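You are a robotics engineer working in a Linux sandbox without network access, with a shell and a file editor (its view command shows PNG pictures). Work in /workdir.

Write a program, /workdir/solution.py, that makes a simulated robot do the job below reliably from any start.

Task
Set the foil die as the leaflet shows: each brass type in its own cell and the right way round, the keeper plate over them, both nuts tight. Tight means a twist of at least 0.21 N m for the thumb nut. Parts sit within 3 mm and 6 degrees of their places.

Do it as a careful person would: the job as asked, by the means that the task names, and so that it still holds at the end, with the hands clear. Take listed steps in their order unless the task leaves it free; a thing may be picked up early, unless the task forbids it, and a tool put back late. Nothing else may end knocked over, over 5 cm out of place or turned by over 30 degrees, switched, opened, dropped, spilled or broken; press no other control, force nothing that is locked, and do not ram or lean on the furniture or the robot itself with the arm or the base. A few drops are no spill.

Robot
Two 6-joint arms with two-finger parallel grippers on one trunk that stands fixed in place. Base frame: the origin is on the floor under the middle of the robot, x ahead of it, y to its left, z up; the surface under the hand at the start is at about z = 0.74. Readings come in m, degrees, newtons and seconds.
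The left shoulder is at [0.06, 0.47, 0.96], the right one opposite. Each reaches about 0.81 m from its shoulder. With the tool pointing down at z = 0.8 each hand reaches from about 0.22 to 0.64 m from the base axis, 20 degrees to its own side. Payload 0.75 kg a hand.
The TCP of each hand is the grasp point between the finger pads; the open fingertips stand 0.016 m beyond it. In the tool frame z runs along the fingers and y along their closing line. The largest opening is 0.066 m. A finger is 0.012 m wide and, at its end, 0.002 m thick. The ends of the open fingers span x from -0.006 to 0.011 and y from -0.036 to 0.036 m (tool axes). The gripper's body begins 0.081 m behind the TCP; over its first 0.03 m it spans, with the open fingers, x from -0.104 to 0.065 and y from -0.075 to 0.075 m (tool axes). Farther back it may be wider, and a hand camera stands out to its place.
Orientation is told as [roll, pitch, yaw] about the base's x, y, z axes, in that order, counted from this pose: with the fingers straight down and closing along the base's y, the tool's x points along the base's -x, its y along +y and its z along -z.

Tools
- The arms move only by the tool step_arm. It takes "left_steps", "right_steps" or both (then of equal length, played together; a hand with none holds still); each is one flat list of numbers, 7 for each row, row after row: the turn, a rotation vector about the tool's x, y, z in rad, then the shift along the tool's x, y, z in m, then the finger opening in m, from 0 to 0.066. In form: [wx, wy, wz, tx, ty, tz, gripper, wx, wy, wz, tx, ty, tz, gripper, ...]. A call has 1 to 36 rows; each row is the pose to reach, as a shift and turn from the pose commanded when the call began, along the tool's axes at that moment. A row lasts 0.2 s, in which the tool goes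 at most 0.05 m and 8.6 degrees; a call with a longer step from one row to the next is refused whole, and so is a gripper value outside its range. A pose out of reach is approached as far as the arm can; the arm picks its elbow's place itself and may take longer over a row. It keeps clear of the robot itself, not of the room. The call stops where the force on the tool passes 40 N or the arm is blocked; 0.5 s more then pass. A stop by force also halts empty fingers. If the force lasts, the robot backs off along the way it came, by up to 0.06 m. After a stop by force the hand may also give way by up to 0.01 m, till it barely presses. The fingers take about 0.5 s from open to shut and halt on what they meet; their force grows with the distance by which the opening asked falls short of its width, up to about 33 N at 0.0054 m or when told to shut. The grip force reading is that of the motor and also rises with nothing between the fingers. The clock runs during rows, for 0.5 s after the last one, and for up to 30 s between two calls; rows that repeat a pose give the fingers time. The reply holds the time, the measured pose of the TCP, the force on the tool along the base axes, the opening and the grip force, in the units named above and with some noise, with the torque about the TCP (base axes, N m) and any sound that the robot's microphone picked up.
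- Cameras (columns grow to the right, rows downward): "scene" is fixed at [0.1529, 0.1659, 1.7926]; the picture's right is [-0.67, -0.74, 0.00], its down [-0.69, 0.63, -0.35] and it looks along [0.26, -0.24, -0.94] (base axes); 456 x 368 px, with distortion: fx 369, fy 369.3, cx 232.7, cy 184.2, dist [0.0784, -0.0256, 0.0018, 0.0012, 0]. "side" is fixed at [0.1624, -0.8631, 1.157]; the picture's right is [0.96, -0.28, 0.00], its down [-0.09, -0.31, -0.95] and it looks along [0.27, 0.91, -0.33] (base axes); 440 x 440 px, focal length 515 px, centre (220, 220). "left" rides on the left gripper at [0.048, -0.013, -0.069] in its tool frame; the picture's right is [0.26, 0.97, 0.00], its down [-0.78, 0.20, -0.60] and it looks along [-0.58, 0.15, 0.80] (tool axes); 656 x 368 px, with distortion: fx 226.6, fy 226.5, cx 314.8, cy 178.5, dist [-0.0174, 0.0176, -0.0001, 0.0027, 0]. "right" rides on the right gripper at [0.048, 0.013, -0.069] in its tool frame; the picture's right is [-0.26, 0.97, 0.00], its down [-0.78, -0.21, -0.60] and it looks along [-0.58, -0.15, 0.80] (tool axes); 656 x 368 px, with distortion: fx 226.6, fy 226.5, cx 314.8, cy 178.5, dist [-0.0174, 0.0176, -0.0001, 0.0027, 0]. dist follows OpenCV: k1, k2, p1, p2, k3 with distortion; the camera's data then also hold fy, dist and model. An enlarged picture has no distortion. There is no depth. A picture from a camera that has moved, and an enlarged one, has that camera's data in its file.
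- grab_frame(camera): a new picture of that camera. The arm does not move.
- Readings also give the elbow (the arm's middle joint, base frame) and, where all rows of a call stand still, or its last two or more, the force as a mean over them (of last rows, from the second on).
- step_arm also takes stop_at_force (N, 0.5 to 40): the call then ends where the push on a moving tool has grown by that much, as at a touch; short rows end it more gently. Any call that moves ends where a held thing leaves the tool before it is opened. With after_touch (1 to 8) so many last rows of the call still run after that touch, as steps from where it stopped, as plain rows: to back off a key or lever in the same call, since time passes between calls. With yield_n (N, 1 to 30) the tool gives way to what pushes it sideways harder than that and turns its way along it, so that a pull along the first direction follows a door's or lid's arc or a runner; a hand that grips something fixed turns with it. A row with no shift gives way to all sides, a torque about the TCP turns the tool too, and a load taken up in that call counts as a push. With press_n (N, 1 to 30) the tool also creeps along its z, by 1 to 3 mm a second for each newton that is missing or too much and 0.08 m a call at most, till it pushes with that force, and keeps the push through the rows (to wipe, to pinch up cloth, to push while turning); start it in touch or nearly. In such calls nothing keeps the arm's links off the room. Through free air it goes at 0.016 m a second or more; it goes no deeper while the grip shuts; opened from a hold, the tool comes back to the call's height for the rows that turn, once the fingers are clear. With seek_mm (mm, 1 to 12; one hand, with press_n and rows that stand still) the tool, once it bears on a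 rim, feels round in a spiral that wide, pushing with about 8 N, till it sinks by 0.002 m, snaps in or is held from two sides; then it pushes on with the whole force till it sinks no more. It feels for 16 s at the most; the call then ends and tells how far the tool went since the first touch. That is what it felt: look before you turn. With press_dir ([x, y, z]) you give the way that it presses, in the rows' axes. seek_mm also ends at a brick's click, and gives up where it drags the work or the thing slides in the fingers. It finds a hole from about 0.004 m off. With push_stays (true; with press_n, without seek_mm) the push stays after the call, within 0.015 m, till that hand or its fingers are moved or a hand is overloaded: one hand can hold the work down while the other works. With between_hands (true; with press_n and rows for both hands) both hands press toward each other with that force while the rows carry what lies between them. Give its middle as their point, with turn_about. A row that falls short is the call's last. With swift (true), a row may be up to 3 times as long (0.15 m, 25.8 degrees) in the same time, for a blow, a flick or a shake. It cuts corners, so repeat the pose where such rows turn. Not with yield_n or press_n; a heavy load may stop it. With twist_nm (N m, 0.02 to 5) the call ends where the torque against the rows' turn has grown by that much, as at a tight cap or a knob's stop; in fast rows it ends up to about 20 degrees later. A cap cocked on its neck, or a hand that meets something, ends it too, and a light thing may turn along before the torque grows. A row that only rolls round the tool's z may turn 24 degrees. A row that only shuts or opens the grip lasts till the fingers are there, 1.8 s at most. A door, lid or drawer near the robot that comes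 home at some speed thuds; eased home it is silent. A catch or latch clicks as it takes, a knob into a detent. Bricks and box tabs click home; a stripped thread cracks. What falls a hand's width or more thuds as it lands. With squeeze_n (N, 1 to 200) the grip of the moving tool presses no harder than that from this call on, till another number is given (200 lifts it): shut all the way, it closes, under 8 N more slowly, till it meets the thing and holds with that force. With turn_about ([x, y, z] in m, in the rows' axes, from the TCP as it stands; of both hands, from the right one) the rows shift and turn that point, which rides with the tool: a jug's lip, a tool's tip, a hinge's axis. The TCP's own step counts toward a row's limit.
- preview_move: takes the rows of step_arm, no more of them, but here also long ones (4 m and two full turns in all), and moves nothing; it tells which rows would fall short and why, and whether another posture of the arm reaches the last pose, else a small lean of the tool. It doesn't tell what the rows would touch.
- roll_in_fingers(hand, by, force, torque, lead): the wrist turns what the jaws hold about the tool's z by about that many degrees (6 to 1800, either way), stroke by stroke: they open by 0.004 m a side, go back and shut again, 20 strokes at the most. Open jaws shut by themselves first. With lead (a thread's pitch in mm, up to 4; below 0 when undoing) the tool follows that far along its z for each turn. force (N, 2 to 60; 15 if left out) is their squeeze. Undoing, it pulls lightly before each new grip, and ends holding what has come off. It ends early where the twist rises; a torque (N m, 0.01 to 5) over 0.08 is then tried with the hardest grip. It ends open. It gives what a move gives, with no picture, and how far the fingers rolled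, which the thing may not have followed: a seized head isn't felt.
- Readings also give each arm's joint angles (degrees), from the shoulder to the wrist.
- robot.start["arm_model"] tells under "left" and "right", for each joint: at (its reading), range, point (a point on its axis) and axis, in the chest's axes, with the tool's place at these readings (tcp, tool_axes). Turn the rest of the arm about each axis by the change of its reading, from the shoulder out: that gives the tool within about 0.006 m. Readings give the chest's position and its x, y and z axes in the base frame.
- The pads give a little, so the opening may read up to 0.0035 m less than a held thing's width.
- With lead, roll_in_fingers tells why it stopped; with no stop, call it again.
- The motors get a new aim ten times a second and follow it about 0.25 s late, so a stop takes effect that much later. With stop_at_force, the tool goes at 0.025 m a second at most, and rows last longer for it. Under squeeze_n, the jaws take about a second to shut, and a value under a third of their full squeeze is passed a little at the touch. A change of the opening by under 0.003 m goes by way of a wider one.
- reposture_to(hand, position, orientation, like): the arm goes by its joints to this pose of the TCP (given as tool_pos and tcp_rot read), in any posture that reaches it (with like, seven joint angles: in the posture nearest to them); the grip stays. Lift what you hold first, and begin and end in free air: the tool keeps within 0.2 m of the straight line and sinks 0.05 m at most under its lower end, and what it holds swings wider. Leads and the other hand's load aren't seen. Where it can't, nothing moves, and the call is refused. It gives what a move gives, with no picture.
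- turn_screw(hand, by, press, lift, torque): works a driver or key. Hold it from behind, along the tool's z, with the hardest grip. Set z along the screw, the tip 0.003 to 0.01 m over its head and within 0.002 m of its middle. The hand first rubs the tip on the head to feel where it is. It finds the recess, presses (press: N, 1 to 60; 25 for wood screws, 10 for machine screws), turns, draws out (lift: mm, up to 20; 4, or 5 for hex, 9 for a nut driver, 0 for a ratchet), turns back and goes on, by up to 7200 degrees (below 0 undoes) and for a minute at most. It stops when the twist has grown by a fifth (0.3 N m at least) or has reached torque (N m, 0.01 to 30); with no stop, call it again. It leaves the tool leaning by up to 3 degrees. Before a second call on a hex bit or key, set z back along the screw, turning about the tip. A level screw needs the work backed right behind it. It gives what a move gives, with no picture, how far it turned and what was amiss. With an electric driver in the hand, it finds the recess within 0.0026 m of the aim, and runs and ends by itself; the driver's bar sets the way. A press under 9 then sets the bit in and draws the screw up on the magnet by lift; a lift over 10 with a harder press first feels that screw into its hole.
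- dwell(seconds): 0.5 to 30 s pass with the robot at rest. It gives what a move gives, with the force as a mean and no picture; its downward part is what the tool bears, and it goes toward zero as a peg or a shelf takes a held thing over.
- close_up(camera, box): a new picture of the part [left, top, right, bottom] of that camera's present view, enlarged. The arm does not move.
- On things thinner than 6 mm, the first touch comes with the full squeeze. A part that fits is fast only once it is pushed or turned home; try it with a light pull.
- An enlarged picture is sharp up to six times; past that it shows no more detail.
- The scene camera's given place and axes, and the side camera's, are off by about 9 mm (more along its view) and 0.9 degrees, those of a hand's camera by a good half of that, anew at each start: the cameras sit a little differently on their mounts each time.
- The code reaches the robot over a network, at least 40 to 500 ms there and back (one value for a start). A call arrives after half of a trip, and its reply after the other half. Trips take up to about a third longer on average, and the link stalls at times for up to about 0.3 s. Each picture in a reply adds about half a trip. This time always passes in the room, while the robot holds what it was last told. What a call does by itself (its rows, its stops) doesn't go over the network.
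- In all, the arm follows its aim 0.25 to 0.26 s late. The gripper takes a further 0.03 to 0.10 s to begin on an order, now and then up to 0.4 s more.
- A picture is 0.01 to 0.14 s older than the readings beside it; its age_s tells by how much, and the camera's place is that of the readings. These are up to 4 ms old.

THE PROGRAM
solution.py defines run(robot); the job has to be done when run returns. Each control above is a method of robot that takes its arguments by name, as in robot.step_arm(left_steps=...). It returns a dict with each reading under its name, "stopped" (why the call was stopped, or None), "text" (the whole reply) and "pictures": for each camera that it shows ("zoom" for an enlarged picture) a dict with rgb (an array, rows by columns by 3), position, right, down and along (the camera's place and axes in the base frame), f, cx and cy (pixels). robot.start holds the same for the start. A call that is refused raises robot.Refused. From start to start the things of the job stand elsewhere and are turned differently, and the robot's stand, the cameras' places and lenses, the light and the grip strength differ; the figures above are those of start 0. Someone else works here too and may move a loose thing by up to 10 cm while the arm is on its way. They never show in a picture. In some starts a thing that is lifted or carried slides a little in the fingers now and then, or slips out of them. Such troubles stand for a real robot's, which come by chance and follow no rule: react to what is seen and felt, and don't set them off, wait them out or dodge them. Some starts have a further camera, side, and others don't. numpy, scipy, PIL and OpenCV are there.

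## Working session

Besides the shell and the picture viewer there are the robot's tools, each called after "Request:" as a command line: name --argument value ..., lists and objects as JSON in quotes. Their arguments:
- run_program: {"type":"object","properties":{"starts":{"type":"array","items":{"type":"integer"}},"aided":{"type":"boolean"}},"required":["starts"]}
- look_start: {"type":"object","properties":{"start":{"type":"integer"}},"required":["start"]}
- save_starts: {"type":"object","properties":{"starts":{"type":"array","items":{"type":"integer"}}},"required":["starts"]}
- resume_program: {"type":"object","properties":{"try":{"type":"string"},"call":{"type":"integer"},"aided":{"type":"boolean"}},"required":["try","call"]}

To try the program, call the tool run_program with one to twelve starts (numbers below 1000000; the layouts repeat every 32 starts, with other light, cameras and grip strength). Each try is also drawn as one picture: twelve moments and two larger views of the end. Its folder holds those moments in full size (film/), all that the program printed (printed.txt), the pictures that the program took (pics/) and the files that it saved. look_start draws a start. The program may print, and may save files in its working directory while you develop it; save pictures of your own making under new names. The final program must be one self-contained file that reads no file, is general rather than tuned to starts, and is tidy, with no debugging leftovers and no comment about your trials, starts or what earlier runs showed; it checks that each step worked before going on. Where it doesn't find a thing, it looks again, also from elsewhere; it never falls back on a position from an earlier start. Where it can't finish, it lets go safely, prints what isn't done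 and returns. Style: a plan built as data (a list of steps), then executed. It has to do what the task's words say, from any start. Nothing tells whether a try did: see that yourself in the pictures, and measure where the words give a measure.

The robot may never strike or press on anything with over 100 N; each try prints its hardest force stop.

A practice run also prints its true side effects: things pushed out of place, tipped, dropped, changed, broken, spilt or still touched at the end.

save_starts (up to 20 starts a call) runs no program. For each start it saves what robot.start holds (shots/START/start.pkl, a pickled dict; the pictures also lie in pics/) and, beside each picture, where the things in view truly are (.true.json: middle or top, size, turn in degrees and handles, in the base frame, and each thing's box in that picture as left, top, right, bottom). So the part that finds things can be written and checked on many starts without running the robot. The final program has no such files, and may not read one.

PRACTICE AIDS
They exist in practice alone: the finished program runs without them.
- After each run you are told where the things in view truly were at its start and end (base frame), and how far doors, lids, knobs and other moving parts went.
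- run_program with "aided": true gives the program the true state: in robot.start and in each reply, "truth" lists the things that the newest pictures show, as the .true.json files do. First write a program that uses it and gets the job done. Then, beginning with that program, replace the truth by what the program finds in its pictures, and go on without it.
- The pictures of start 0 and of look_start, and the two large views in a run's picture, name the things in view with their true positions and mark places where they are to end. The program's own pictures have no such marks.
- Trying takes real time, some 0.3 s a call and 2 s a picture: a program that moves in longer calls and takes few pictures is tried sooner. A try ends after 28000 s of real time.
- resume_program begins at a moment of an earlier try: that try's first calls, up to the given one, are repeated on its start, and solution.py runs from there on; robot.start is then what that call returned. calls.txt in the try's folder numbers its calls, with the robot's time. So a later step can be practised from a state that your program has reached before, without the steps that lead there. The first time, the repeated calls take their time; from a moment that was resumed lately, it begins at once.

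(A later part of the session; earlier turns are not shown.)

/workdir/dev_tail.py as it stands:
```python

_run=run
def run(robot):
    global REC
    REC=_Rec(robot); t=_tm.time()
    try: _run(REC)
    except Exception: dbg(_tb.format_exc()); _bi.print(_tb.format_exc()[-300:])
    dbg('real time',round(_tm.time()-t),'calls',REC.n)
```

```bash
cd /workdir && ls && wc -l src/*.py && cat build.py && cat src/85_nuts.py
```

```text
__pycache__
build.py
dc.py
dev_head.py
dev_tail.py
devlib.py
diefit.pkl
dies.pkl
e1.py
e10.py
e11.py
e12.py
e13.py
e14.py
e15.py
e16.py
e17.py
e2.py
e3.py
e3_.py
e4.py
e5.py
e6.py
e7.py
e8.py
e9.py
ed.py
exp.py
glyphs.pkl
kin.py
kv.py
lib.py
lib2.py
m1.py
m10.py
m11.py
m12.py
m2.py
m3.py
m4.py
m5.py
m6.py
m7.py
m8.py
m9.py
meas.py
nf.py
nv.py
pics
polys.pkl
rec.py
runs
shots
solution.py
src
src_024
st.py
start0
stats.py
sv.py
t1.py
t10.py
t11.py
t12.py
t13.py
t14.py
t15.py
t16.py
t17.py
t18.py
t2.py
t3.py
t4.py
t5.py
t6.py
t7.py
t8.py
t9.py
tq.py
tr.py
v
vis.py
whole.py
    96 src/10_geometry.py
   285 src/20_arm.py
   201 src/30_view.py
    35 src/40_die.py
   111 src/45_type.py
    55 src/47_keeper_nut.py
   196 src/48_parts.py
    44 src/50_calibration.py
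   297 src/60_bench.py
   337 src/70_types.py
   173 src/80_keeper.py
   128 src/85_nuts.py
    84 src/90_plan.py
  2042 total
import glob,sys
src=''.join(open(f).read() for f in sorted(glob.glob('/workdir/src/[0-9]*.py')))
open('/workdir/lib.py','w').write(src)
if len(sys.argv)>1:
    open('/workdir/solution.py','w').write(src+open('/workdir/dev_head.py').read()+open(sys.argv[1]).read()+open('/workdir/dev_tail.py').read())
# ---------------------------------------------------------------- the nuts

LEAD_IN, SEATED = 0.0074, 0.0055
# Twists in N m as the wrist reads them, its friction included: the aim, and the least if the pads slip before it.
TIGHT, TIGHT_ENOUGH = 0.38, 0.32


class Fastening(Covering):
    def stud_top(self, stud):
        return self.die @ shift(*STUDS[stud], STUD_HEIGHT)

    def on_stud(self, stud, obstacles, arm, grip):
        """The cost of holding a nut on its stud with this grip, and the nut's best pose there."""
        return self.easiest(arm, grip, self.nuts[stud], self.stud_top(stud) @ shift(z=-LEAD_IN), obstacles)

    def slip_on_stud(self, arm, stud):
        top, yaw = self.stud_top(stud), yaw_of(inv(self.die) @ self.on_stud(stud, self.obstacles(), arm, self.grip)[1])

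        def tool(x, y, z):
            return top @ flat(x * MM, y * MM, z * MM, yaw) @ self.hold

        self.travel(arm, arm.joints(tool(0, 0, 25), 0))
        for x, y in SEARCH:
            self.measure_hold(arm)
            arm.glide(tool(x, y, 3))
            arm.settle(tool(x, y, 3), 0.0008, 2)
            dbg('  above', mmdeg(inv(top) @ self.load_pose(arm))[:3])
            circle = [tool(x + 1.5 * np.cos(a), y + 1.5 * np.sin(a), -3) for a in np.arange(7) * np.pi / 3]
            arm.glide(tool(x, y, -2), *circle, tool(x, y, -7), step=0.002, free=False)
            dbg('  down ', mmdeg(inv(top) @ self.load_pose(arm))[:3])
            if (inv(top) @ self.load_pose(arm))[2, 3] < -0.0035:
                return self.let_go(arm)
            arm.glide(tool(x, y, 15), free=False)
        raise Trouble("the nut does not go on its stud")

    def start_nut(self, stud):
        """Puts a nut on its stud, unless it is there."""
        nut, top = self.nuts[stud], self.stud_top(stud)
        if nut.pose is None:
            self.hunt(nut)
        if not (nut.upright() and norm((nut.pose - top)[:2, 3]) < 0.004):
            obstacles = self.obstacles(nut)
            arm = self.bring(nut, lambda *option: self.on_stud(stud, obstacles, *option)[0])
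            self.slip_on_stud(arm, stud)
            nut.pose = top @ shift(z=-LEAD_IN)
            self.measure_nut(arm, stud)
        nut.pose, nut.done = top @ shift(z=(nut.pose - top)[2, 3]), True

    def measure_nut(self, arm, stud):
        """Measures how high a nut's sole stands over the keeper."""
        nut, seat = self.nuts[stud], self.keeper_seat() @ shift(*STUDS[stud])
        view = self.look_at(arm, nut, 0.008)
        score, fit = read_nut(view, nut.pose, 0.006, spread(0.6, 3, 0.6, 0.1))
        miss = (inv(seat) @ fit.pose)[:3, 3]
        dbg('  nut', round(score, 2), fit.count, round(fit.share, 2), miss * 1000)
        keep('nut', view, fit.pose)
        if score < nut.sure or norm(miss[:2]) > 0.005:
            nut.lose()
            raise Trouble("the nut is not seen on its stud")
        nut.pose = seat @ shift(z=miss[2])
        return miss[2]

    def plan_stroke(self, stud):
        """The arm and its holds on a nut, first to last, that make the longest stroke.

        An arm that cannot stand over the stud slants, always so that its wrist keeps its distance from the shoulder.
        """
        seat = self.keeper_seat() @ shift(*STUDS[stud])
        obstacles, hand, options = self.obstacles(self.nuts[stud]), hand_points(0.04), []
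        for arm, slant in itertools.product(self.arms, range(0, 28, 3)):
            stroke, last = [], None
            for yaw in np.arange(357, -360, -6) * DEG:
                lean = np.arctan(np.tan(slant * DEG) / np.cos(yaw))
                hold = (shift(z=0.0135) @ leaning(arm.heading(seat[:3, 3]) - yaw_of(seat) + yaw, lean)
                        @ shift(z=0.0065) @ inv(TIP))
                q = arm.joints(seat @ hold, 1.3)
                if abs(lean) > 30 * DEG or obstacles.gap(carry(seat @ hold, hand)) < 0.002:
                    q = None
                if q is None or last is None or abs(q - last).max() > 20 * DEG:
                    stroke = []
                stroke, last = stroke + [hold], q
                options.append((len(stroke) - slant / 5, arm, stroke))
        _, arm, stroke = max(options, key=lambda option: option[0])
        if len(stroke) < 7:
            raise Trouble("no hand can turn the nut")
        return arm, [shift(z=-PITCH * k / 60) @ hold for k, hold in enumerate(stroke)]

    def turn_nut(self, arm, poses):
        """Carries the gripped nut through these poses, one at a time once it resists.

        Gives how many poses were reached, and the hardest twist felt.
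        """
        done, twist, hardest = 0, 0, 0
        while done < len(poses) and abs(arm.reading("opening") - 2 * NUT_RADIUS) < 0.005:
            step = poses[done:done + (1 if twist > 0.12 else 3)]
            arm.glide(*step, step=0.015, hold=2, free=False)
            twist = -np.dot(arm.reading("torque"), arm.tool()[:3, 2])
            done, hardest = done + len(step), max(hardest, twist)
            dbg('    twist', done, round(twist, 2), mmdeg(inv(step[-1]) @ arm.tool()), arm.reading("opening"), arm.reading("grip_force"), arm.reading("contact_force"))
            if hardest >= TIGHT or hardest >= max(TIGHT_ENOUGH, twist + 0.1):
                break
        return done, hardest

    def tighten(self, stud):
        """Runs a nut down stroke by stroke, and turns it until the wrist feels it tight."""
        self.start_nut(stud)
        nut, above = self.nuts[stud], shift(z=0.035)
        arm, stroke = self.plan_stroke(stud)
        dbg('STROKES', arm.side, len(stroke), [round(tilt_of(hold @ FINGERS_DOWN) / DEG) for hold in stroke[::3]])
        arm.opening = 0.039
        self.travel(arm, arm.joints(above @ nut.pose @ stroke[0], 0))
        self.measure_nut(arm, stud)
        for _ in range(10 * 60 // (len(stroke) - 1)):
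            poses = [nut.pose @ hold for hold in stroke]
            arm.glide(poses[0])
            arm.settle(poses[0], 0.002, 2)
            arm.set_opening(0)
            done, twist = self.turn_nut(arm, poses[1:])
            arm.set_opening(0.039)
            arm.glide(above @ poses[done], step=0.008, hold=0)
            arm.glide(*(above @ pose for pose in poses[done::-1]), step=0.015)
            height = self.measure_nut(arm, stud)
            dbg('stroke', twist, height)
            if twist >= TIGHT_ENOUGH and height < SEATED:
                return
        raise Trouble("the nut is not tight")
```

```bash
cd /workdir && cat src/90_plan.py && cat src/00*.py src/10*.py 2>/dev/null | head -400
```

```text
# ---------------------------------------------------------------- the plan

Step = collections.namedtuple("Step", "title action arguments", defaults=[()])
CELL_GROUPS = ([4, 5, 6, 7], [0, 1, 2, 3], [8, 9, 10, 11, 12])
ATTEMPTS = 7


class Job(Fastening):
    def free_hand(self):
        """Puts back what the working hand still holds, opens it and draws it up."""
        arm, part = self.working, self.load
        if arm is None:
            return
        self.shunned.append(arm.tool())
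        clear = shift(z=np.clip(TABLE + 0.09 - (arm.tool() @ TIP)[2, 3], 0, HOVER))
        if part and arm.reading("opening") > 0.008:
            if not alike(self.load_pose(arm), self.origin, 0.006, 5 * DEG):
                arm.glide(clear @ arm.tool(), step=0.005, hold=2)
                self.put_down(arm, self.origin, measure=False)
            else:
                self.let_go(arm)
        else:
            if part:
                part.pose = self.load_pose(arm)
                part.lose()
            self.load, arm.weight = None, 0
            if arm.reading("opening") > 0.008 and not arm.opening:
                arm.set_opening(min(arm.reading("opening") + 0.01, OPEN))
            arm.glide(clear @ arm.tool(), step=0.006, hold=2)
        arm.take_stock()

    def recover(self):
        self.free_hand()
        if self.board is not None:
            self.survey()
            keep('recover', self.overlook(self.die[:3, 3], 0.25))

    def withdraw(self):
        for _ in range(3):
            with contextlib.suppress(Trouble, self.robot.Refused):
                self.free_hand()
                return self.clear_hands()

    def preparation(self):
        return [Step("find the die", self.find_die), Step("find the keeper", self.find_keeper),
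                Step("find the leaflet", self.find_leaflet), Step("find the types and nuts", self.survey),
                *(Step(f"calibrate the {arm.side} arm", self.calibrate, (arm,)) for arm in self.arms)]

    def work(self):
        """Within each group the cells nearest the robot's middle come first, so that each arm works toward itself."""
        cells = [cell for group in CELL_GROUPS for cell in sorted(group, key=lambda cell: abs(self.seat(cell)[1, 3]))]
        return [*(Step(f"set the {SETTING[cell]} in cell {cell + 1}", self.set_type, (cell,)) for cell in cells),
                Step("check the types", self.check_types), Step("lay the keeper", self.lay_keeper),
                Step("start the left nut", self.start_nut, (0,)), Step("start the right nut", self.start_nut, (1,)),
                Step("tighten the left nut", self.tighten, (0,)), Step("tighten the right nut", self.tighten, (1,)),
                Step("check the left nut's twist", self.tighten, (0,)), Step("clear the hands", self.clear_hands)]

    def execute(self, plan):
        """Runs the steps in order, recovering and trying again after trouble; gives the steps that are not done."""
        for number, step in enumerate(plan):
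            for attempt in range(ATTEMPTS):
                checkpoint(self, (step.title, attempt))
                try:
                    if attempt:
                        self.recover()
                    step.action(*step.arguments)
                    break
                except (Trouble, self.robot.Refused) as trouble:
                    dbg('TROUBLE', step.title, trouble)
                    print(f"{step.title}: {trouble}")
            else:
                self.withdraw()
                return plan[number:]
        return []


def run(robot):
    job = Job(robot)
    left = job.execute(job.preparation())
    if left:
        print(f"Nothing is set: could not {left[0].title}.")
        return
    left = job.execute(job.work())
    print("Not done: " + "; ".join(step.title for step in left) if left else "The die is set.")
import collections
import contextlib
import functools
import itertools

import cv2
import numpy as np
from numpy.linalg import inv, norm
from scipy.spatial.transform import Rotation

MM = 1e-3
DEG = np.pi / 180
UP = np.array([0.0, 0.0, 1.0])
TABLE = 0.74


class Trouble(Exception):
    """A step did not work."""


# ---------------------------------------------------------------- geometry

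def frame(rot=None, pos=(0, 0, 0)):
    m = np.eye(4)
    if rot is not None:
        m[:3, :3] = rot
    m[:3, 3] = pos
    return m


def shift(x=0.0, y=0.0, z=0.0):
    return frame(pos=(x, y, z))


def turn(axis, angle):
    """The frame turned about axis 0, 1 or 2."""
    m = np.eye(4)
    i, j = (axis + 1) % 3, (axis + 2) % 3
    m[i, i] = m[j, j] = np.cos(angle)
    m[j, i] = np.sin(angle)
    m[i, j] = -m[j, i]
    return m


def flat(x, y, z, yaw=0.0):
    return shift(x, y, z) @ turn(2, yaw)


def yaw_of(m):
    return np.arctan2(m[1, 0], m[0, 0])


def tilt_of(m):
    return np.arccos(np.clip(m[2, 2], -1, 1))


def wrap(angle):
    return (angle + np.pi) % (2 * np.pi) - np.pi


def from_twist(v):
    return frame(cv2.Rodrigues(np.array(v[3:], float))[0], v[:3])


def to_twist(m):
    return np.r_[m[:3, 3], Rotation.from_matrix(m[:3, :3]).as_rotvec()]


def carry(m, points):
    return np.asarray(points) @ m[:3, :3].T + m[:3, 3]


def blend(a, b, part):
    return a @ from_twist(to_twist(inv(a) @ b) * part)


def alike(a, b, distance, angle):
    step = to_twist(inv(a) @ b)
    return norm(step[:3]) < distance and norm(step[3:]) < angle


def box_corners(low, high):
    return np.array([[x, y, z] for x in (low[0], high[0]) for y in (low[1], high[1])
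                     for z in (low[2], high[2])], float)


def least_squares(residual, x, rounds, soft=None):
    """Gauss-Newton; residuals well beyond `soft` count less and less."""
    for k in range(rounds):
        r = residual(x)
        jac = np.column_stack([(residual(x + 1e-6 * e) - r) * 1e6 for e in np.eye(len(x))])
        w = 1 / (1 + (r / soft) ** 2) if soft and k > 1 else np.ones(len(r))
        x = x - np.linalg.solve(jac.T @ (jac * w[:, None]), jac.T @ (w * r))
    return x
```

```bash
cd /workdir && cat src/20_arm.py src/30_view.py
```

```text
# ---------------------------------------------------------------- the arms

FINGERS_DOWN = turn(1, np.pi)
UPPER_ARM, ELBOW_SET, FOREARM, HAND = np.hypot(0.3, 0.06), np.arctan2(0.06, 0.3), 0.3, 0.1997
JOINT_LOW = np.array([-175, -104, 14, -175, 4, -175]) * DEG
JOINT_HIGH = np.array([175, 70, 160, 175, 126, 175]) * DEG
JOINT_SPARE = np.array([3, 1.5, 11, 60, 6, 3]) * DEG
STIFFNESS = np.array([43, 200, 300, 30, 40, 10])
OPEN = 0.066
TIP = shift(0.004, 0, 0.016)
SIGN = {"left": 1, "right": -1}


def forward(side, q):
    """The TCP's pose for six joint angles."""
    s = SIGN[side]
    return (shift(0.06, 0.47 * s, 0.96) @ turn(2, -s * q[0]) @ turn(1, q[1]) @ shift(0.06, 0, 0.3)
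            @ turn(1, q[2]) @ shift(z=FOREARM) @ turn(2, -s * q[3]) @ turn(1, q[4])
            @ turn(2, -s * q[5]) @ shift(z=HAND))


def backward(side, pose):
    """The joint angles, elbow up, for a pose of the TCP; None beyond reach."""
    s = SIGN[side]
    w = pose[:3, 3] - pose[:3, 2] * HAND - (0.06, 0.47 * s, 0.96)
    c = (w @ w - UPPER_ARM ** 2 - FOREARM ** 2) / (2 * UPPER_ARM * FOREARM)
    if abs(c) > 1:
        return None
    bend = np.arccos(c)
    lean = np.arctan2(np.hypot(w[0], w[1]), w[2]) - np.arctan2(FOREARM * np.sin(bend), UPPER_ARM + FOREARM * c)
    swing = np.arctan2(w[1], w[0])
    r = turn(1, -lean - bend) @ turn(2, -swing) @ pose
    return np.array([-s * swing, lean - ELBOW_SET, bend + ELBOW_SET, -s * np.arctan2(r[1, 2], r[0, 2]),
                     np.arccos(np.clip(r[2, 2], -1, 1)), -s * np.arctan2(r[2, 1], -r[2, 0])])


def upper_limits(q):
    """The joints' upper limits; a stretched arm must keep its shoulder off the robot's own platform."""
    limits = JOINT_HIGH.copy()
    limits[1] = min(limits[1], 56.6 * DEG + 0.085 * q[0] + 0.24 * q[2])
    return limits


def camera_pose(picture):
    u, _, v = np.linalg.svd(np.column_stack([picture[k] for k in ("right", "down", "along")]))
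    return frame(u @ v, picture["position"])


def finger_points(opening):
    """Cross-sections of both fingers in the tool frame, from the tip up."""
    sections = [(0.016, -0.001, 0.009, 0, 0.0016), (0.008, -0.0036, 0.0107, 0.0007, 0.005),
                (0, -0.0062, 0.0124, 0.0014, 0.0083), (-0.016, -0.0115, 0.0155, 0.0028, 0.015),
                (-0.033, -0.019, 0.019, 0.003, 0.022), (-0.05, -0.03, 0.027, 0.003, 0.026),
                (-0.065, -0.025, 0.025, 0.003, 0.026)]
    one = np.array([[[x, opening / 2 + y, z] for x in (x0, (x0 + x1) / 2, x1) for y in (y0, y1)]
                    for z, x0, x1, y0, y1 in sections])
    return np.array([one, one * (1, -1, 1)])


HAND_BODY = np.array([[x, y, -0.066] for x in (-0.03, 0.03) for y in np.linspace(-0.077, 0.077, 9)]
                     + [[x, y, z] for x, z in ((0.048, -0.064), (0.065, -0.078)) for y in (-0.026, 0, 0.026)]
                     + [[x, y, z] for x, z in ((-0.07, -0.1), (-0.105, -0.085), (-0.122, -0.115), (-0.08, -0.14))
                        for y in (-0.03, 0, 0.03)])


@functools.lru_cache(None)
def hand_points(opening):
    """Points all over the hand, in the tool frame."""
    fingers = finger_points(opening)
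    between = [fingers[:, :-1] * part + fingers[:, 1:] * (1 - part) for part in (1, 0.5)]
    return np.vstack([points.reshape(-1, 3) for points in between] + [HAND_BODY])


def leaning(heading, lean, roll=0.0):
    """The tool with its fingers slanting toward `heading`; without roll its camera is on the lower side."""
    return turn(2, heading) @ turn(1, -lean) @ FINGERS_DOWN @ turn(2, roll)


class Arm:
    """One arm: its calibrated model, and moves that allow for the joints' friction.

    Joint angles are always those that the motors read; poses are true ones.
    """

    def __init__(self, robot, side):
        self.robot, self.side = robot, side
        self.reply = robot.start
        self.opening = OPEN
        self.shoulder = np.array([0.06, 0.47 * SIGN[side], 0.96])
        seen = camera_pose(robot.start["pictures"][side])
        self.told_mount = frame((inv(self.read_pose()) @ seen)[:3, :3], (0.0478, -0.0127 * SIGN[side], -0.0691))
        self.told_offset = frame(pos=self.read_pose()[:3, 3] - (seen @ inv(self.told_mount))[:3, 3])
        self.errors = np.zeros(18)
        self.base, self.mount, self.tool_in_camera = np.eye(4), self.told_mount, inv(self.told_mount)
        self.q = self.aim = backward(side, self.read_pose())
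        self.lag = np.array([[0.15, -0.3, 0.2, 0.15, 0.15, 0.2], [-0.15, -2.7, -0.6, -0.15, -0.3, -0.2]]) * DEG
        self.lag_samples = np.zeros((2, 6))
        self.weight = 0.0

    def read_pose(self):
        rot = Rotation.from_euler("xyz", self.reply[self.side + "_tcp_rot"], degrees=True).as_matrix()
        return frame(rot, self.reply[self.side + "_tool_pos"]) @ FINGERS_DOWN

    def reading(self, name):
        return self.reply[f"{self.side}_{name}"]

    def set_errors(self, errors):
        """Six numbers each for the shoulder's place, the joints' zeros and the camera's mount."""
        shoulder = frame(pos=self.shoulder)
        self.errors = errors
        self.base = shoulder @ from_twist(errors[:6]) @ inv(shoulder)
        self.mount = self.told_mount @ from_twist(errors[12:])

    def camera(self, q):
        return self.base @ forward(self.side, q + self.errors[6:12]) @ self.mount

    def tool(self, q=None):
        return self.camera(self.q if q is None else q) @ self.tool_in_camera

    def nominal(self, pose):
        """The pose that an arm without errors would have where this one has its tool at `pose`."""
        return inv(self.base) @ pose @ inv(self.mount @ self.tool_in_camera)

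    def stretch(self, pose):
        """The distance from the shoulder to the wrist."""
        return norm(carry(self.nominal(pose), (0, 0, -HAND)) - self.shoulder)

    def joints(self, pose, spare=1.0):
        """The joint angles for a pose of the tool; None if they are not well within their ranges."""
        q = backward(self.side, self.nominal(pose))
        if q is None:
            return None
        q = q - self.errors[6:12]
        q[5] = wrap(q[5])
        inside = (q > JOINT_LOW + spare * JOINT_SPARE) & (q < upper_limits(q) - spare * JOINT_SPARE)
        return q if inside.all() else None

    def note(self, reply):
        self.reply = reply
        q = backward(self.side, self.read_pose())
        self.q = np.delete(self.reading("joint angles"), 2) * DEG if q is None else q

    def reposture(self, q):
        """Goes to these joint angles by an absolute order, so that the commanded pose is known."""
        pose = forward(self.side, q)
        angles = Rotation.from_matrix((pose @ FINGERS_DOWN)[:3, :3]).as_euler("xyz", degrees=True)
        self.note(self.robot.reposture_to(hand=self.side, position=pose[:3, 3].tolist(), orientation=angles.tolist(),
                                          like=np.insert(q / DEG, 2, 0).tolist()))
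        self.aim = q

    def take_stock(self):
        """After a stop the commanded pose is unknown: orders the arm to stay where it is."""
        try:
            self.reposture(self.rest_aim(self.q))
        except self.robot.Refused:
            self.aim = self.q

    def send(self, aims, **options):
        """Plays rows of commanded joint angles; rows are added where a step would be too long."""
        poses = [(self.aim, forward(self.side, self.aim))]
        for aim in np.clip(aims, JOINT_LOW + 0.1 * DEG, JOINT_HIGH - 0.1 * DEG):
            last, pose = poses[-1]
            step = to_twist(inv(pose) @ forward(self.side, aim))
            count = int(max(norm(step[:3]) / 0.042, norm(step[3:]) / (7.5 * DEG))) + 1
            for k in range(1, count + 1):
                between = last + (aim - last) * k / count
                poses.append((between, forward(self.side, between)))
        for first in range(1, len(poses), 36):
            start, rows = inv(poses[first - 1][1]), []
            for self.aim, pose in poses[first:first + 36]:
                step = to_twist(start @ pose)
                rows += [*step[3:].tolist(), *step[:3].tolist(), float(self.opening)]
            self.note(self.robot.step_arm(**{self.side + "_steps": rows}, **options))
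            if self.reply["stopped"]:
                return

    def load_factor(self, q):
        """The shoulder's friction grows as the arm reaches out."""
        reach = UPPER_ARM * np.sin(q[1] + ELBOW_SET) + FOREARM * np.sin(q[1] + q[2])
        return np.array([1, np.clip(reach / 0.56, 0.45, 1.1), 1, 1, 1, 1])

    def sag(self, q):
        """How far the joints give under the weight in the hand."""
        if not self.weight:
            return 0
        heights = np.array([(forward(self.side, q + 1e-4 * e) @ TIP)[2, 3] for e in np.eye(7, 6)])
        return self.weight * (heights[:6] - heights[6]) * 1e4 / STIFFNESS

    def rest_aim(self, q):
        """The command under which friction holds the joints at q."""
        return q + self.lag.mean(0) * self.load_factor(q) + self.sag(q)

    def follow(self, path, hold=4, free=True):
        """Runs along joint angles, leading each joint by its friction lag, which moves in free air teach."""
        aims, last = [], self.q
        heading = np.zeros(6)
        for q in path:
            heading = np.where(abs(q - last) > 0.02 * DEG, np.sign(q - last), heading)
            lag = np.where(heading > 0, self.lag[0], np.where(heading < 0, self.lag[1], self.lag.mean(0)))
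            aims.append(q + lag * self.load_factor(q) + self.sag(q))
            last = q
        far = abs(last - self.q) > 0.15 * DEG
        before = self.q
        self.send(aims + [aims[-1]] * hold + [self.rest_aim(last)] * free)
        note('follow', self.side, before, last, aims[-1], heading, self.q, hold, free, self.opening, self.reading("opening"), len(path))
        if self.reply["stopped"]:
            self.take_stock()
            raise Trouble(f"the {self.side} arm was stopped")
        if free and hold and norm((self.tool(last) - self.tool())[:3, 3]) < 0.012:
            for row, went in enumerate((far & (heading > 0), far & (heading < 0))):
                self.lag_samples[row] += went
                gain = np.maximum(0.25, 1.5 / (self.lag_samples[row] + 0.5))
                self.lag[row] += went * gain * np.clip(last - self.q, -DEG, DEG) / self.load_factor(last)

    def arc(self, q, rise=0.0):
        """A path to joint angles that eases in and out, with the shoulder raised by `rise` half way."""
        travel = norm(forward(self.side, q)[:3, 3] - forward(self.side, self.q)[:3, 3]) + 0.6 * rise
        count = int(max(travel / 0.026, abs(q - self.q).sum() / (10 * DEG), abs(q - self.q).max() / (5.5 * DEG))) + 2
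        part = np.linspace(0, 1, count + 1)[1:]
        path = self.q + np.outer(part - 0.1 * np.sin(2 * np.pi * part), q - self.q)
        return path + np.outer(np.sin(np.pi * part), (0, -rise, 0.4 * rise, 0, 0, 0))

    def line(self, poses, step=0.004, start=None):
        """Joint angles along straight lines through these poses."""
        path, last = [], self.tool() if start is None else start
        for pose in poses:
            move = to_twist(inv(last) @ pose)
            count = int(max(norm(move[:3]) / step, norm(move[3:]) / (step * 8))) + 1
            path += [self.joints(blend(last, pose, k / count), spare=0) for k in range(1, count + 1)]
            last = pose
        if any(q is None for q in path):
            raise Trouble(f"beyond the {self.side} arm's reach")
        return path

    def glide(self, *poses, step=0.004, hold=4, free=True):
        self.follow(self.line(poses, step), hold, free)

    def settle(self, pose, within, tries=3):
        """Corrects until the fingertips are this near to their place."""
        for _ in range(tries):
            if norm((self.tool() @ TIP - pose @ TIP)[:3, 3]) < within:
                return
            self.glide(pose, step=0.01)

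    def set_opening(self, opening, **options):
        """Works the fingers while the arm rests."""
        self.opening = opening
        self.send([self.rest_aim(self.q)] * 3, **options)

    def heading(self, point):
        return np.arctan2(point[1] - self.shoulder[1], point[0] - self.shoulder[0])

    def viewpoints(self, target, distances):
        """Joint angles that put the target between the open fingers in the picture, each with the view's slant."""
        for lean, aside, roll, down in itertools.product((-10, 5, 20, 35), (-20, 0, 20), range(-150, 151, 30), (-0.4, 0)):
            tool = turn(2, self.heading(target)) @ turn(0, aside * DEG) @ leaning(0, lean * DEG, roll * DEG)
            camera = tool @ inv(self.tool_in_camera)
            ray = camera[:3, :3] @ (0, down, 1) / np.hypot(down, 1)
            for distance in distances:
                q = self.joints(frame(tool[:3, :3], target - distance * ray - camera[:3, 3]), spare=1.3)
                if q is not None:
                    yield q, np.arccos(-ray[2])

    def view(self, picture, opening):
        """A picture from the hand's camera as a view from where it is now, with the fingers marked as hiding."""
        view = View(picture, self.camera(self.q))
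        for finger in finger_points(opening):
            for k in range(len(finger) - 1):
                view.hide(carry(self.tool(), finger[k:k + 2].reshape(-1, 3)))
        return view

    def in_sight(self, points, postures):
        """For each set of joint angles, the share of these points that the open hand's camera shows."""
        view = self.view(self.robot.start["pictures"][self.side], OPEN)
        return np.array([view.sees(view.pixels(carry(view.pose @ inv(self.camera(q)), points))).mean() for q in postures])

    def look(self, points=None, margin=0.0):
        """A picture from the hand's camera, enlarged round these points."""
        box = View(self.robot.start["pictures"][self.side], self.camera(self.q)).box_round(points, margin)
        picture = self.robot.close_up(camera=self.side, box=box)["pictures"]["zoom"]
        q = backward(self.side, self.told_offset @ camera_pose(picture) @ inv(self.told_mount))
        self.q = self.q if q is None else q
        return self.view(picture, self.reading("opening"))


# ---------------------------------------------------------------- pictures

CHANNELS = {"grey": (0.34, 0.33, 0.33), "red": (1, 0, 0), "green": (0, 1, 0), "blue": (0, 0, 1),
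            "warm": (0.7, 0.5, -1.2), "cool": (-1, 0, 1.3)}


class View:
    """A picture without distortion, and its camera's pose."""

    def __init__(self, picture, pose):
        self.rgb, self.pose = picture["rgb"], pose
        self.f, self.centre = picture["f"], np.array([picture["cx"], picture["cy"]])
        self.size = np.array(self.rgb.shape[1::-1])
        self.hidden = np.zeros(self.rgb.shape[:2], np.uint8)
        self.channels = {}

    def pixels(self, points):
        p = carry(inv(self.pose), points)
        return self.f * p[..., :2] / np.maximum(p[..., 2:], 0.002) + self.centre

    def on_level(self, pixels, z):
        """Where these pixels' rays meet the height z."""
        flat_rays = (np.asarray(pixels, float) - self.centre) / self.f
        rays = np.concatenate([flat_rays, np.ones_like(flat_rays[..., :1])], -1) @ self.pose[:3, :3].T
        return self.pose[:3, 3] + rays * (z - self.pose[2, 3]) / np.minimum(rays[..., 2:], -1e-3)

    def box_round(self, points, margin):
        if points is None:
            return [0, 0, *self.size.tolist()]
        points = np.reshape(points, (-1, 1, 3)) + box_corners([-margin] * 3, [margin] * 3)
        u = np.clip(self.pixels(points.reshape(-1, 3)), 0, self.size)
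        half = self.size / 2 * np.clip((np.ptp(u, axis=0) / self.size).max(), 1 / 6, 1)
        middle = np.clip((u.min(0) + u.max(0)) / 2, half, self.size - half)
        return np.clip([middle - half, middle + half], 0, self.size).ravel().tolist()

    def hull(self, points, into):
        u = np.clip(self.pixels(points), -5000, 5000)
        return cv2.fillConvexPoly(into, cv2.convexHull(np.round(u).astype(np.int32)), 1)

    def hide(self, points):
        """Marks what lies behind a convex body as unseen."""
        self.hull(points, self.hidden)

    def sees(self, pixels, hidden=None, rim=3):
        u = np.round(pixels).astype(int)
        inside = ((u >= rim) & (u < self.size - rim)).all(-1)
        u = np.clip(u, 0, self.size - 1)
        return inside & ((self.hidden if hidden is None else hidden)[u[..., 1], u[..., 0]] == 0)

    def channel(self, name, blur=0.8):
        if (name, blur) not in self.channels:
            self.channels[name, blur] = cv2.GaussianBlur(self.rgb @ np.float32(CHANNELS[name]), (0, 0), blur)
        return self.channels[name, blur]

    def distance(self, pose):
        return max(norm(pose[:3, 3] - self.pose[:3, 3]), 0.02)

    def reaches(self, pose, first):
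        """Search widths in pixels for a fit that begins `first` metres off."""
        return np.geomspace(max(2.5, first * self.f / self.distance(pose)), 2, 4).round()

    def redraw(self, image, pose, half, cell, border=0):
        """An image of this view's size redrawn on the plane of `pose`; columns go along its x, rows along its y."""
        k = np.array([[self.f, 0, self.centre[0]], [0, self.f, self.centre[1]], [0, 0, 1]])
        count = 2 * np.round(np.array(half) / cell).astype(int) + 1
        grid = np.array([[cell, 0, -cell * (count[0] // 2)], [0, cell, -cell * (count[1] // 2)], [0, 0, 1]])
        return cv2.warpPerspective(image, k @ (inv(self.pose) @ pose)[:3][:, [0, 1, 3]] @ grid, tuple(count.tolist()),
                                   flags=cv2.WARP_INVERSE_MAP | cv2.INTER_LINEAR, borderValue=border)

    def plan(self, channel, pose, half, cell, border=0):
        blur = max(0.8, round(0.4 * self.f * cell / self.distance(pose)))
        return self.redraw(self.channel(channel, blur), pose, half, cell, border)

    def facing(self, point):
        """The plane through a point that faces the camera."""
        z = (self.pose[:3, 3] - point) / norm(self.pose[:3, 3] - point)
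        x = np.cross(self.pose[:3, 1], z)
        x /= norm(x)
        return frame(np.column_stack([x, np.cross(z, x), z]), point)


def edge(a, b, bright, step, trim=0.0):
    """Points along a line, each with the line's direction and the side on which the picture is brighter."""
    a, b = np.array(a, float), np.array(b, float)
    length = norm(b - a)
    count = max(1, int((length - 2 * trim) / step))
    along = trim + (np.arange(count) + 0.5) / count * (length - 2 * trim)
    return np.column_stack([a + np.outer(along, b - a) / length, np.tile(np.r_[(b - a) / length, bright], (count, 1))])


def outline(corners, z, sign, step, trim=0.0):
    """The edges of a level, anticlockwise polygon; sign 1 where it is brighter outside."""
    corners = np.array(corners, float)
    return np.vstack([edge([*a, z], [*b, z], sign * np.array([b[1] - a[1], a[0] - b[0], 0]) / norm(b - a), step, trim)
                      for a, b in zip(corners, np.roll(corners, -1, 0))])


def rectangle(x, y, half_x, half_y):
    return np.array([[x - half_x, y - half_y], [x + half_x, y - half_y], [x + half_x, y + half_y],
                     [x - half_x, y + half_y]])


def ring(x, y, z, radius, sign, count=24):
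    c, s = np.cos(np.arange(count) * 2 * np.pi / count), np.sin(np.arange(count) * 2 * np.pi / count)
    return np.column_stack([x + radius * c, y + radius * s, z + 0 * c, -s, c, 0 * c, sign * c, sign * s, 0 * c])


def find_edges(view, pose, edges, channel, reach, hidden=None):
    """Looks across each model edge for a step in the picture.

    Gives the model points for which one was found, its pixels and normals, and how many points were in sight.
    """
    u = view.pixels(carry(pose, edges[:, :3]))
    sight = view.sees(u, hidden)
    edges, u = edges[sight], u[sight]
    if not len(edges):
        return edges[:, :3], u, u, 0
    along, bright = (view.pixels(carry(pose, edges[:, :3] + edges[:, k:k + 3] * 1e-4)) - u for k in (3, 6))
    along /= norm(along, axis=1)[:, None] + 1e-12
    normal = along[:, ::-1] * (-1, 1)
    normal *= np.sign((normal * bright).sum(1))[:, None]
    offsets = np.arange(-reach - 1.5, reach + 1.51, 0.5)
    profile = 0
    for aside in (-1.5, 0, 1.5):
        at = np.float32(u[:, None] + normal[:, None] * offsets[:, None] + along[:, None] * aside)
        profile += cv2.remap(view.channel(channel), at, None, cv2.INTER_LINEAR, borderMode=cv2.BORDER_REPLICATE) / 3
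    slope, offsets = profile[:, 4:] - profile[:, :-4], offsets[2:-2]
    k = np.clip(np.argmax(slope * np.exp(-0.5 * (offsets / reach) ** 2), 1), 1, len(offsets) - 2)
    a, b, c = (slope[np.arange(len(k)), k + d] for d in (-1, 0, 1))
    offset = offsets[k] + 0.25 * np.clip((a - c) / np.minimum(a - 2 * b + c, -1e-6), -2, 2)
    good = (b > 5) & (b >= a) & (b >= c)
    return edges[good, :3], (u + normal * offset[:, None])[good], normal[good], len(edges)


class Fit:
    """A body's pose fitted to edges in pictures.

    `model(view, pose)` lists (edges, channel, hidden); `spread` is the doubt of the first guess in the body's
    axes, in m and rad; `reaches` are the search widths in pixels, round after round.
    """

    def __init__(self, views, guess, model, spread, reaches=(8, 5, 3, 2)):
        prior = np.diag(1 / np.square(spread))
        self.pose, self.count, self.share, self.weight = guess, 0, 0.0, prior
        for reach in reaches:
            found = [(view, *find_edges(view, self.pose, edges, channel, reach, hidden))
                     for view in views for edges, channel, hidden in model(view, self.pose)]
            if sum(len(f[1]) for f in found) < 8:
                self.count, self.share = 0, 0.0
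                return
            for _ in range(4):
                r, jac = (np.concatenate(part) for part in zip(*(self.linearise(*f[:4]) for f in found)))
                w = 1 / (1 + (r / (0.3 * reach)) ** 2) / max(0.4 * reach, 1.2) ** 2
                self.weight = jac.T @ (jac * w[:, None]) + prior
                pull = jac.T @ (w * r) + prior @ to_twist(inv(guess) @ self.pose)
                self.pose = self.pose @ from_twist(-np.linalg.solve(self.weight, pull))
            self.count = int((abs(r) < 1).sum())
            self.share = self.count / sum(f[4] for f in found)

    def linearise(self, view, points, pixels, normals):
        m = inv(view.pose) @ self.pose
        p = carry(m, points)
        ray = p[:, :2] / p[:, 2:]
        slope = np.column_stack([normals, -(normals * ray).sum(1)]) * view.f / p[:, 2:] @ m[:3, :3]
        return ((view.f * ray + view.centre - pixels) * normals).sum(1), np.hstack([slope, np.cross(points, slope)])


def spread(across, up, tilt, yaw):
    """A pose's doubt from mm and degrees."""
    return np.array([across * MM, across * MM, up * MM, tilt * DEG, tilt * DEG, yaw * DEG])


def best_match(plan, template, cell):
    """A template's best score on a plan, and its offset there from the middle."""
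    scores = cv2.matchTemplate(plan, template, cv2.TM_CCOEFF_NORMED)
    _, best, _, at = cv2.minMaxLoc(scores)
    return best, (np.array(at) - np.array(scores.shape[::-1]) // 2) * cell


def match_turned(view, channel, pose, half, cell, template, yaws, scales=(1,), border=0):
    """Slides a template over a plane at several turns and scales; gives (score, pose) for each, best first."""
    results = []
    for yaw in yaws:
        for scale in scales:
            plane = pose @ turn(2, yaw)
            plane[:3, 3] += (pose[:3, 3] - view.pose[:3, 3]) * (1 / scale - 1)
            score, offset = best_match(view.plan(channel, plane, half, cell, border), template, cell)
            results.append((score, plane @ shift(*offset)))
    return sorted(results, key=lambda result: -result[0])


def drawing(half, cell, ground, shapes):
    """A template: polygons, each with its brightness, on a plain ground."""
    count = 2 * np.round(np.array(half) / cell).astype(int) + 1
    image = np.full(count[::-1] * 4, ground, np.float32)
    for corners, value in shapes:
        at = (np.array(corners) / cell + count / 2) * 4 - 0.5
        cv2.fillPoly(image, [np.round(at * 16).astype(np.int32)], value, shift=4)
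    return cv2.resize(image, tuple(count.tolist()), interpolation=cv2.INTER_AREA)
```

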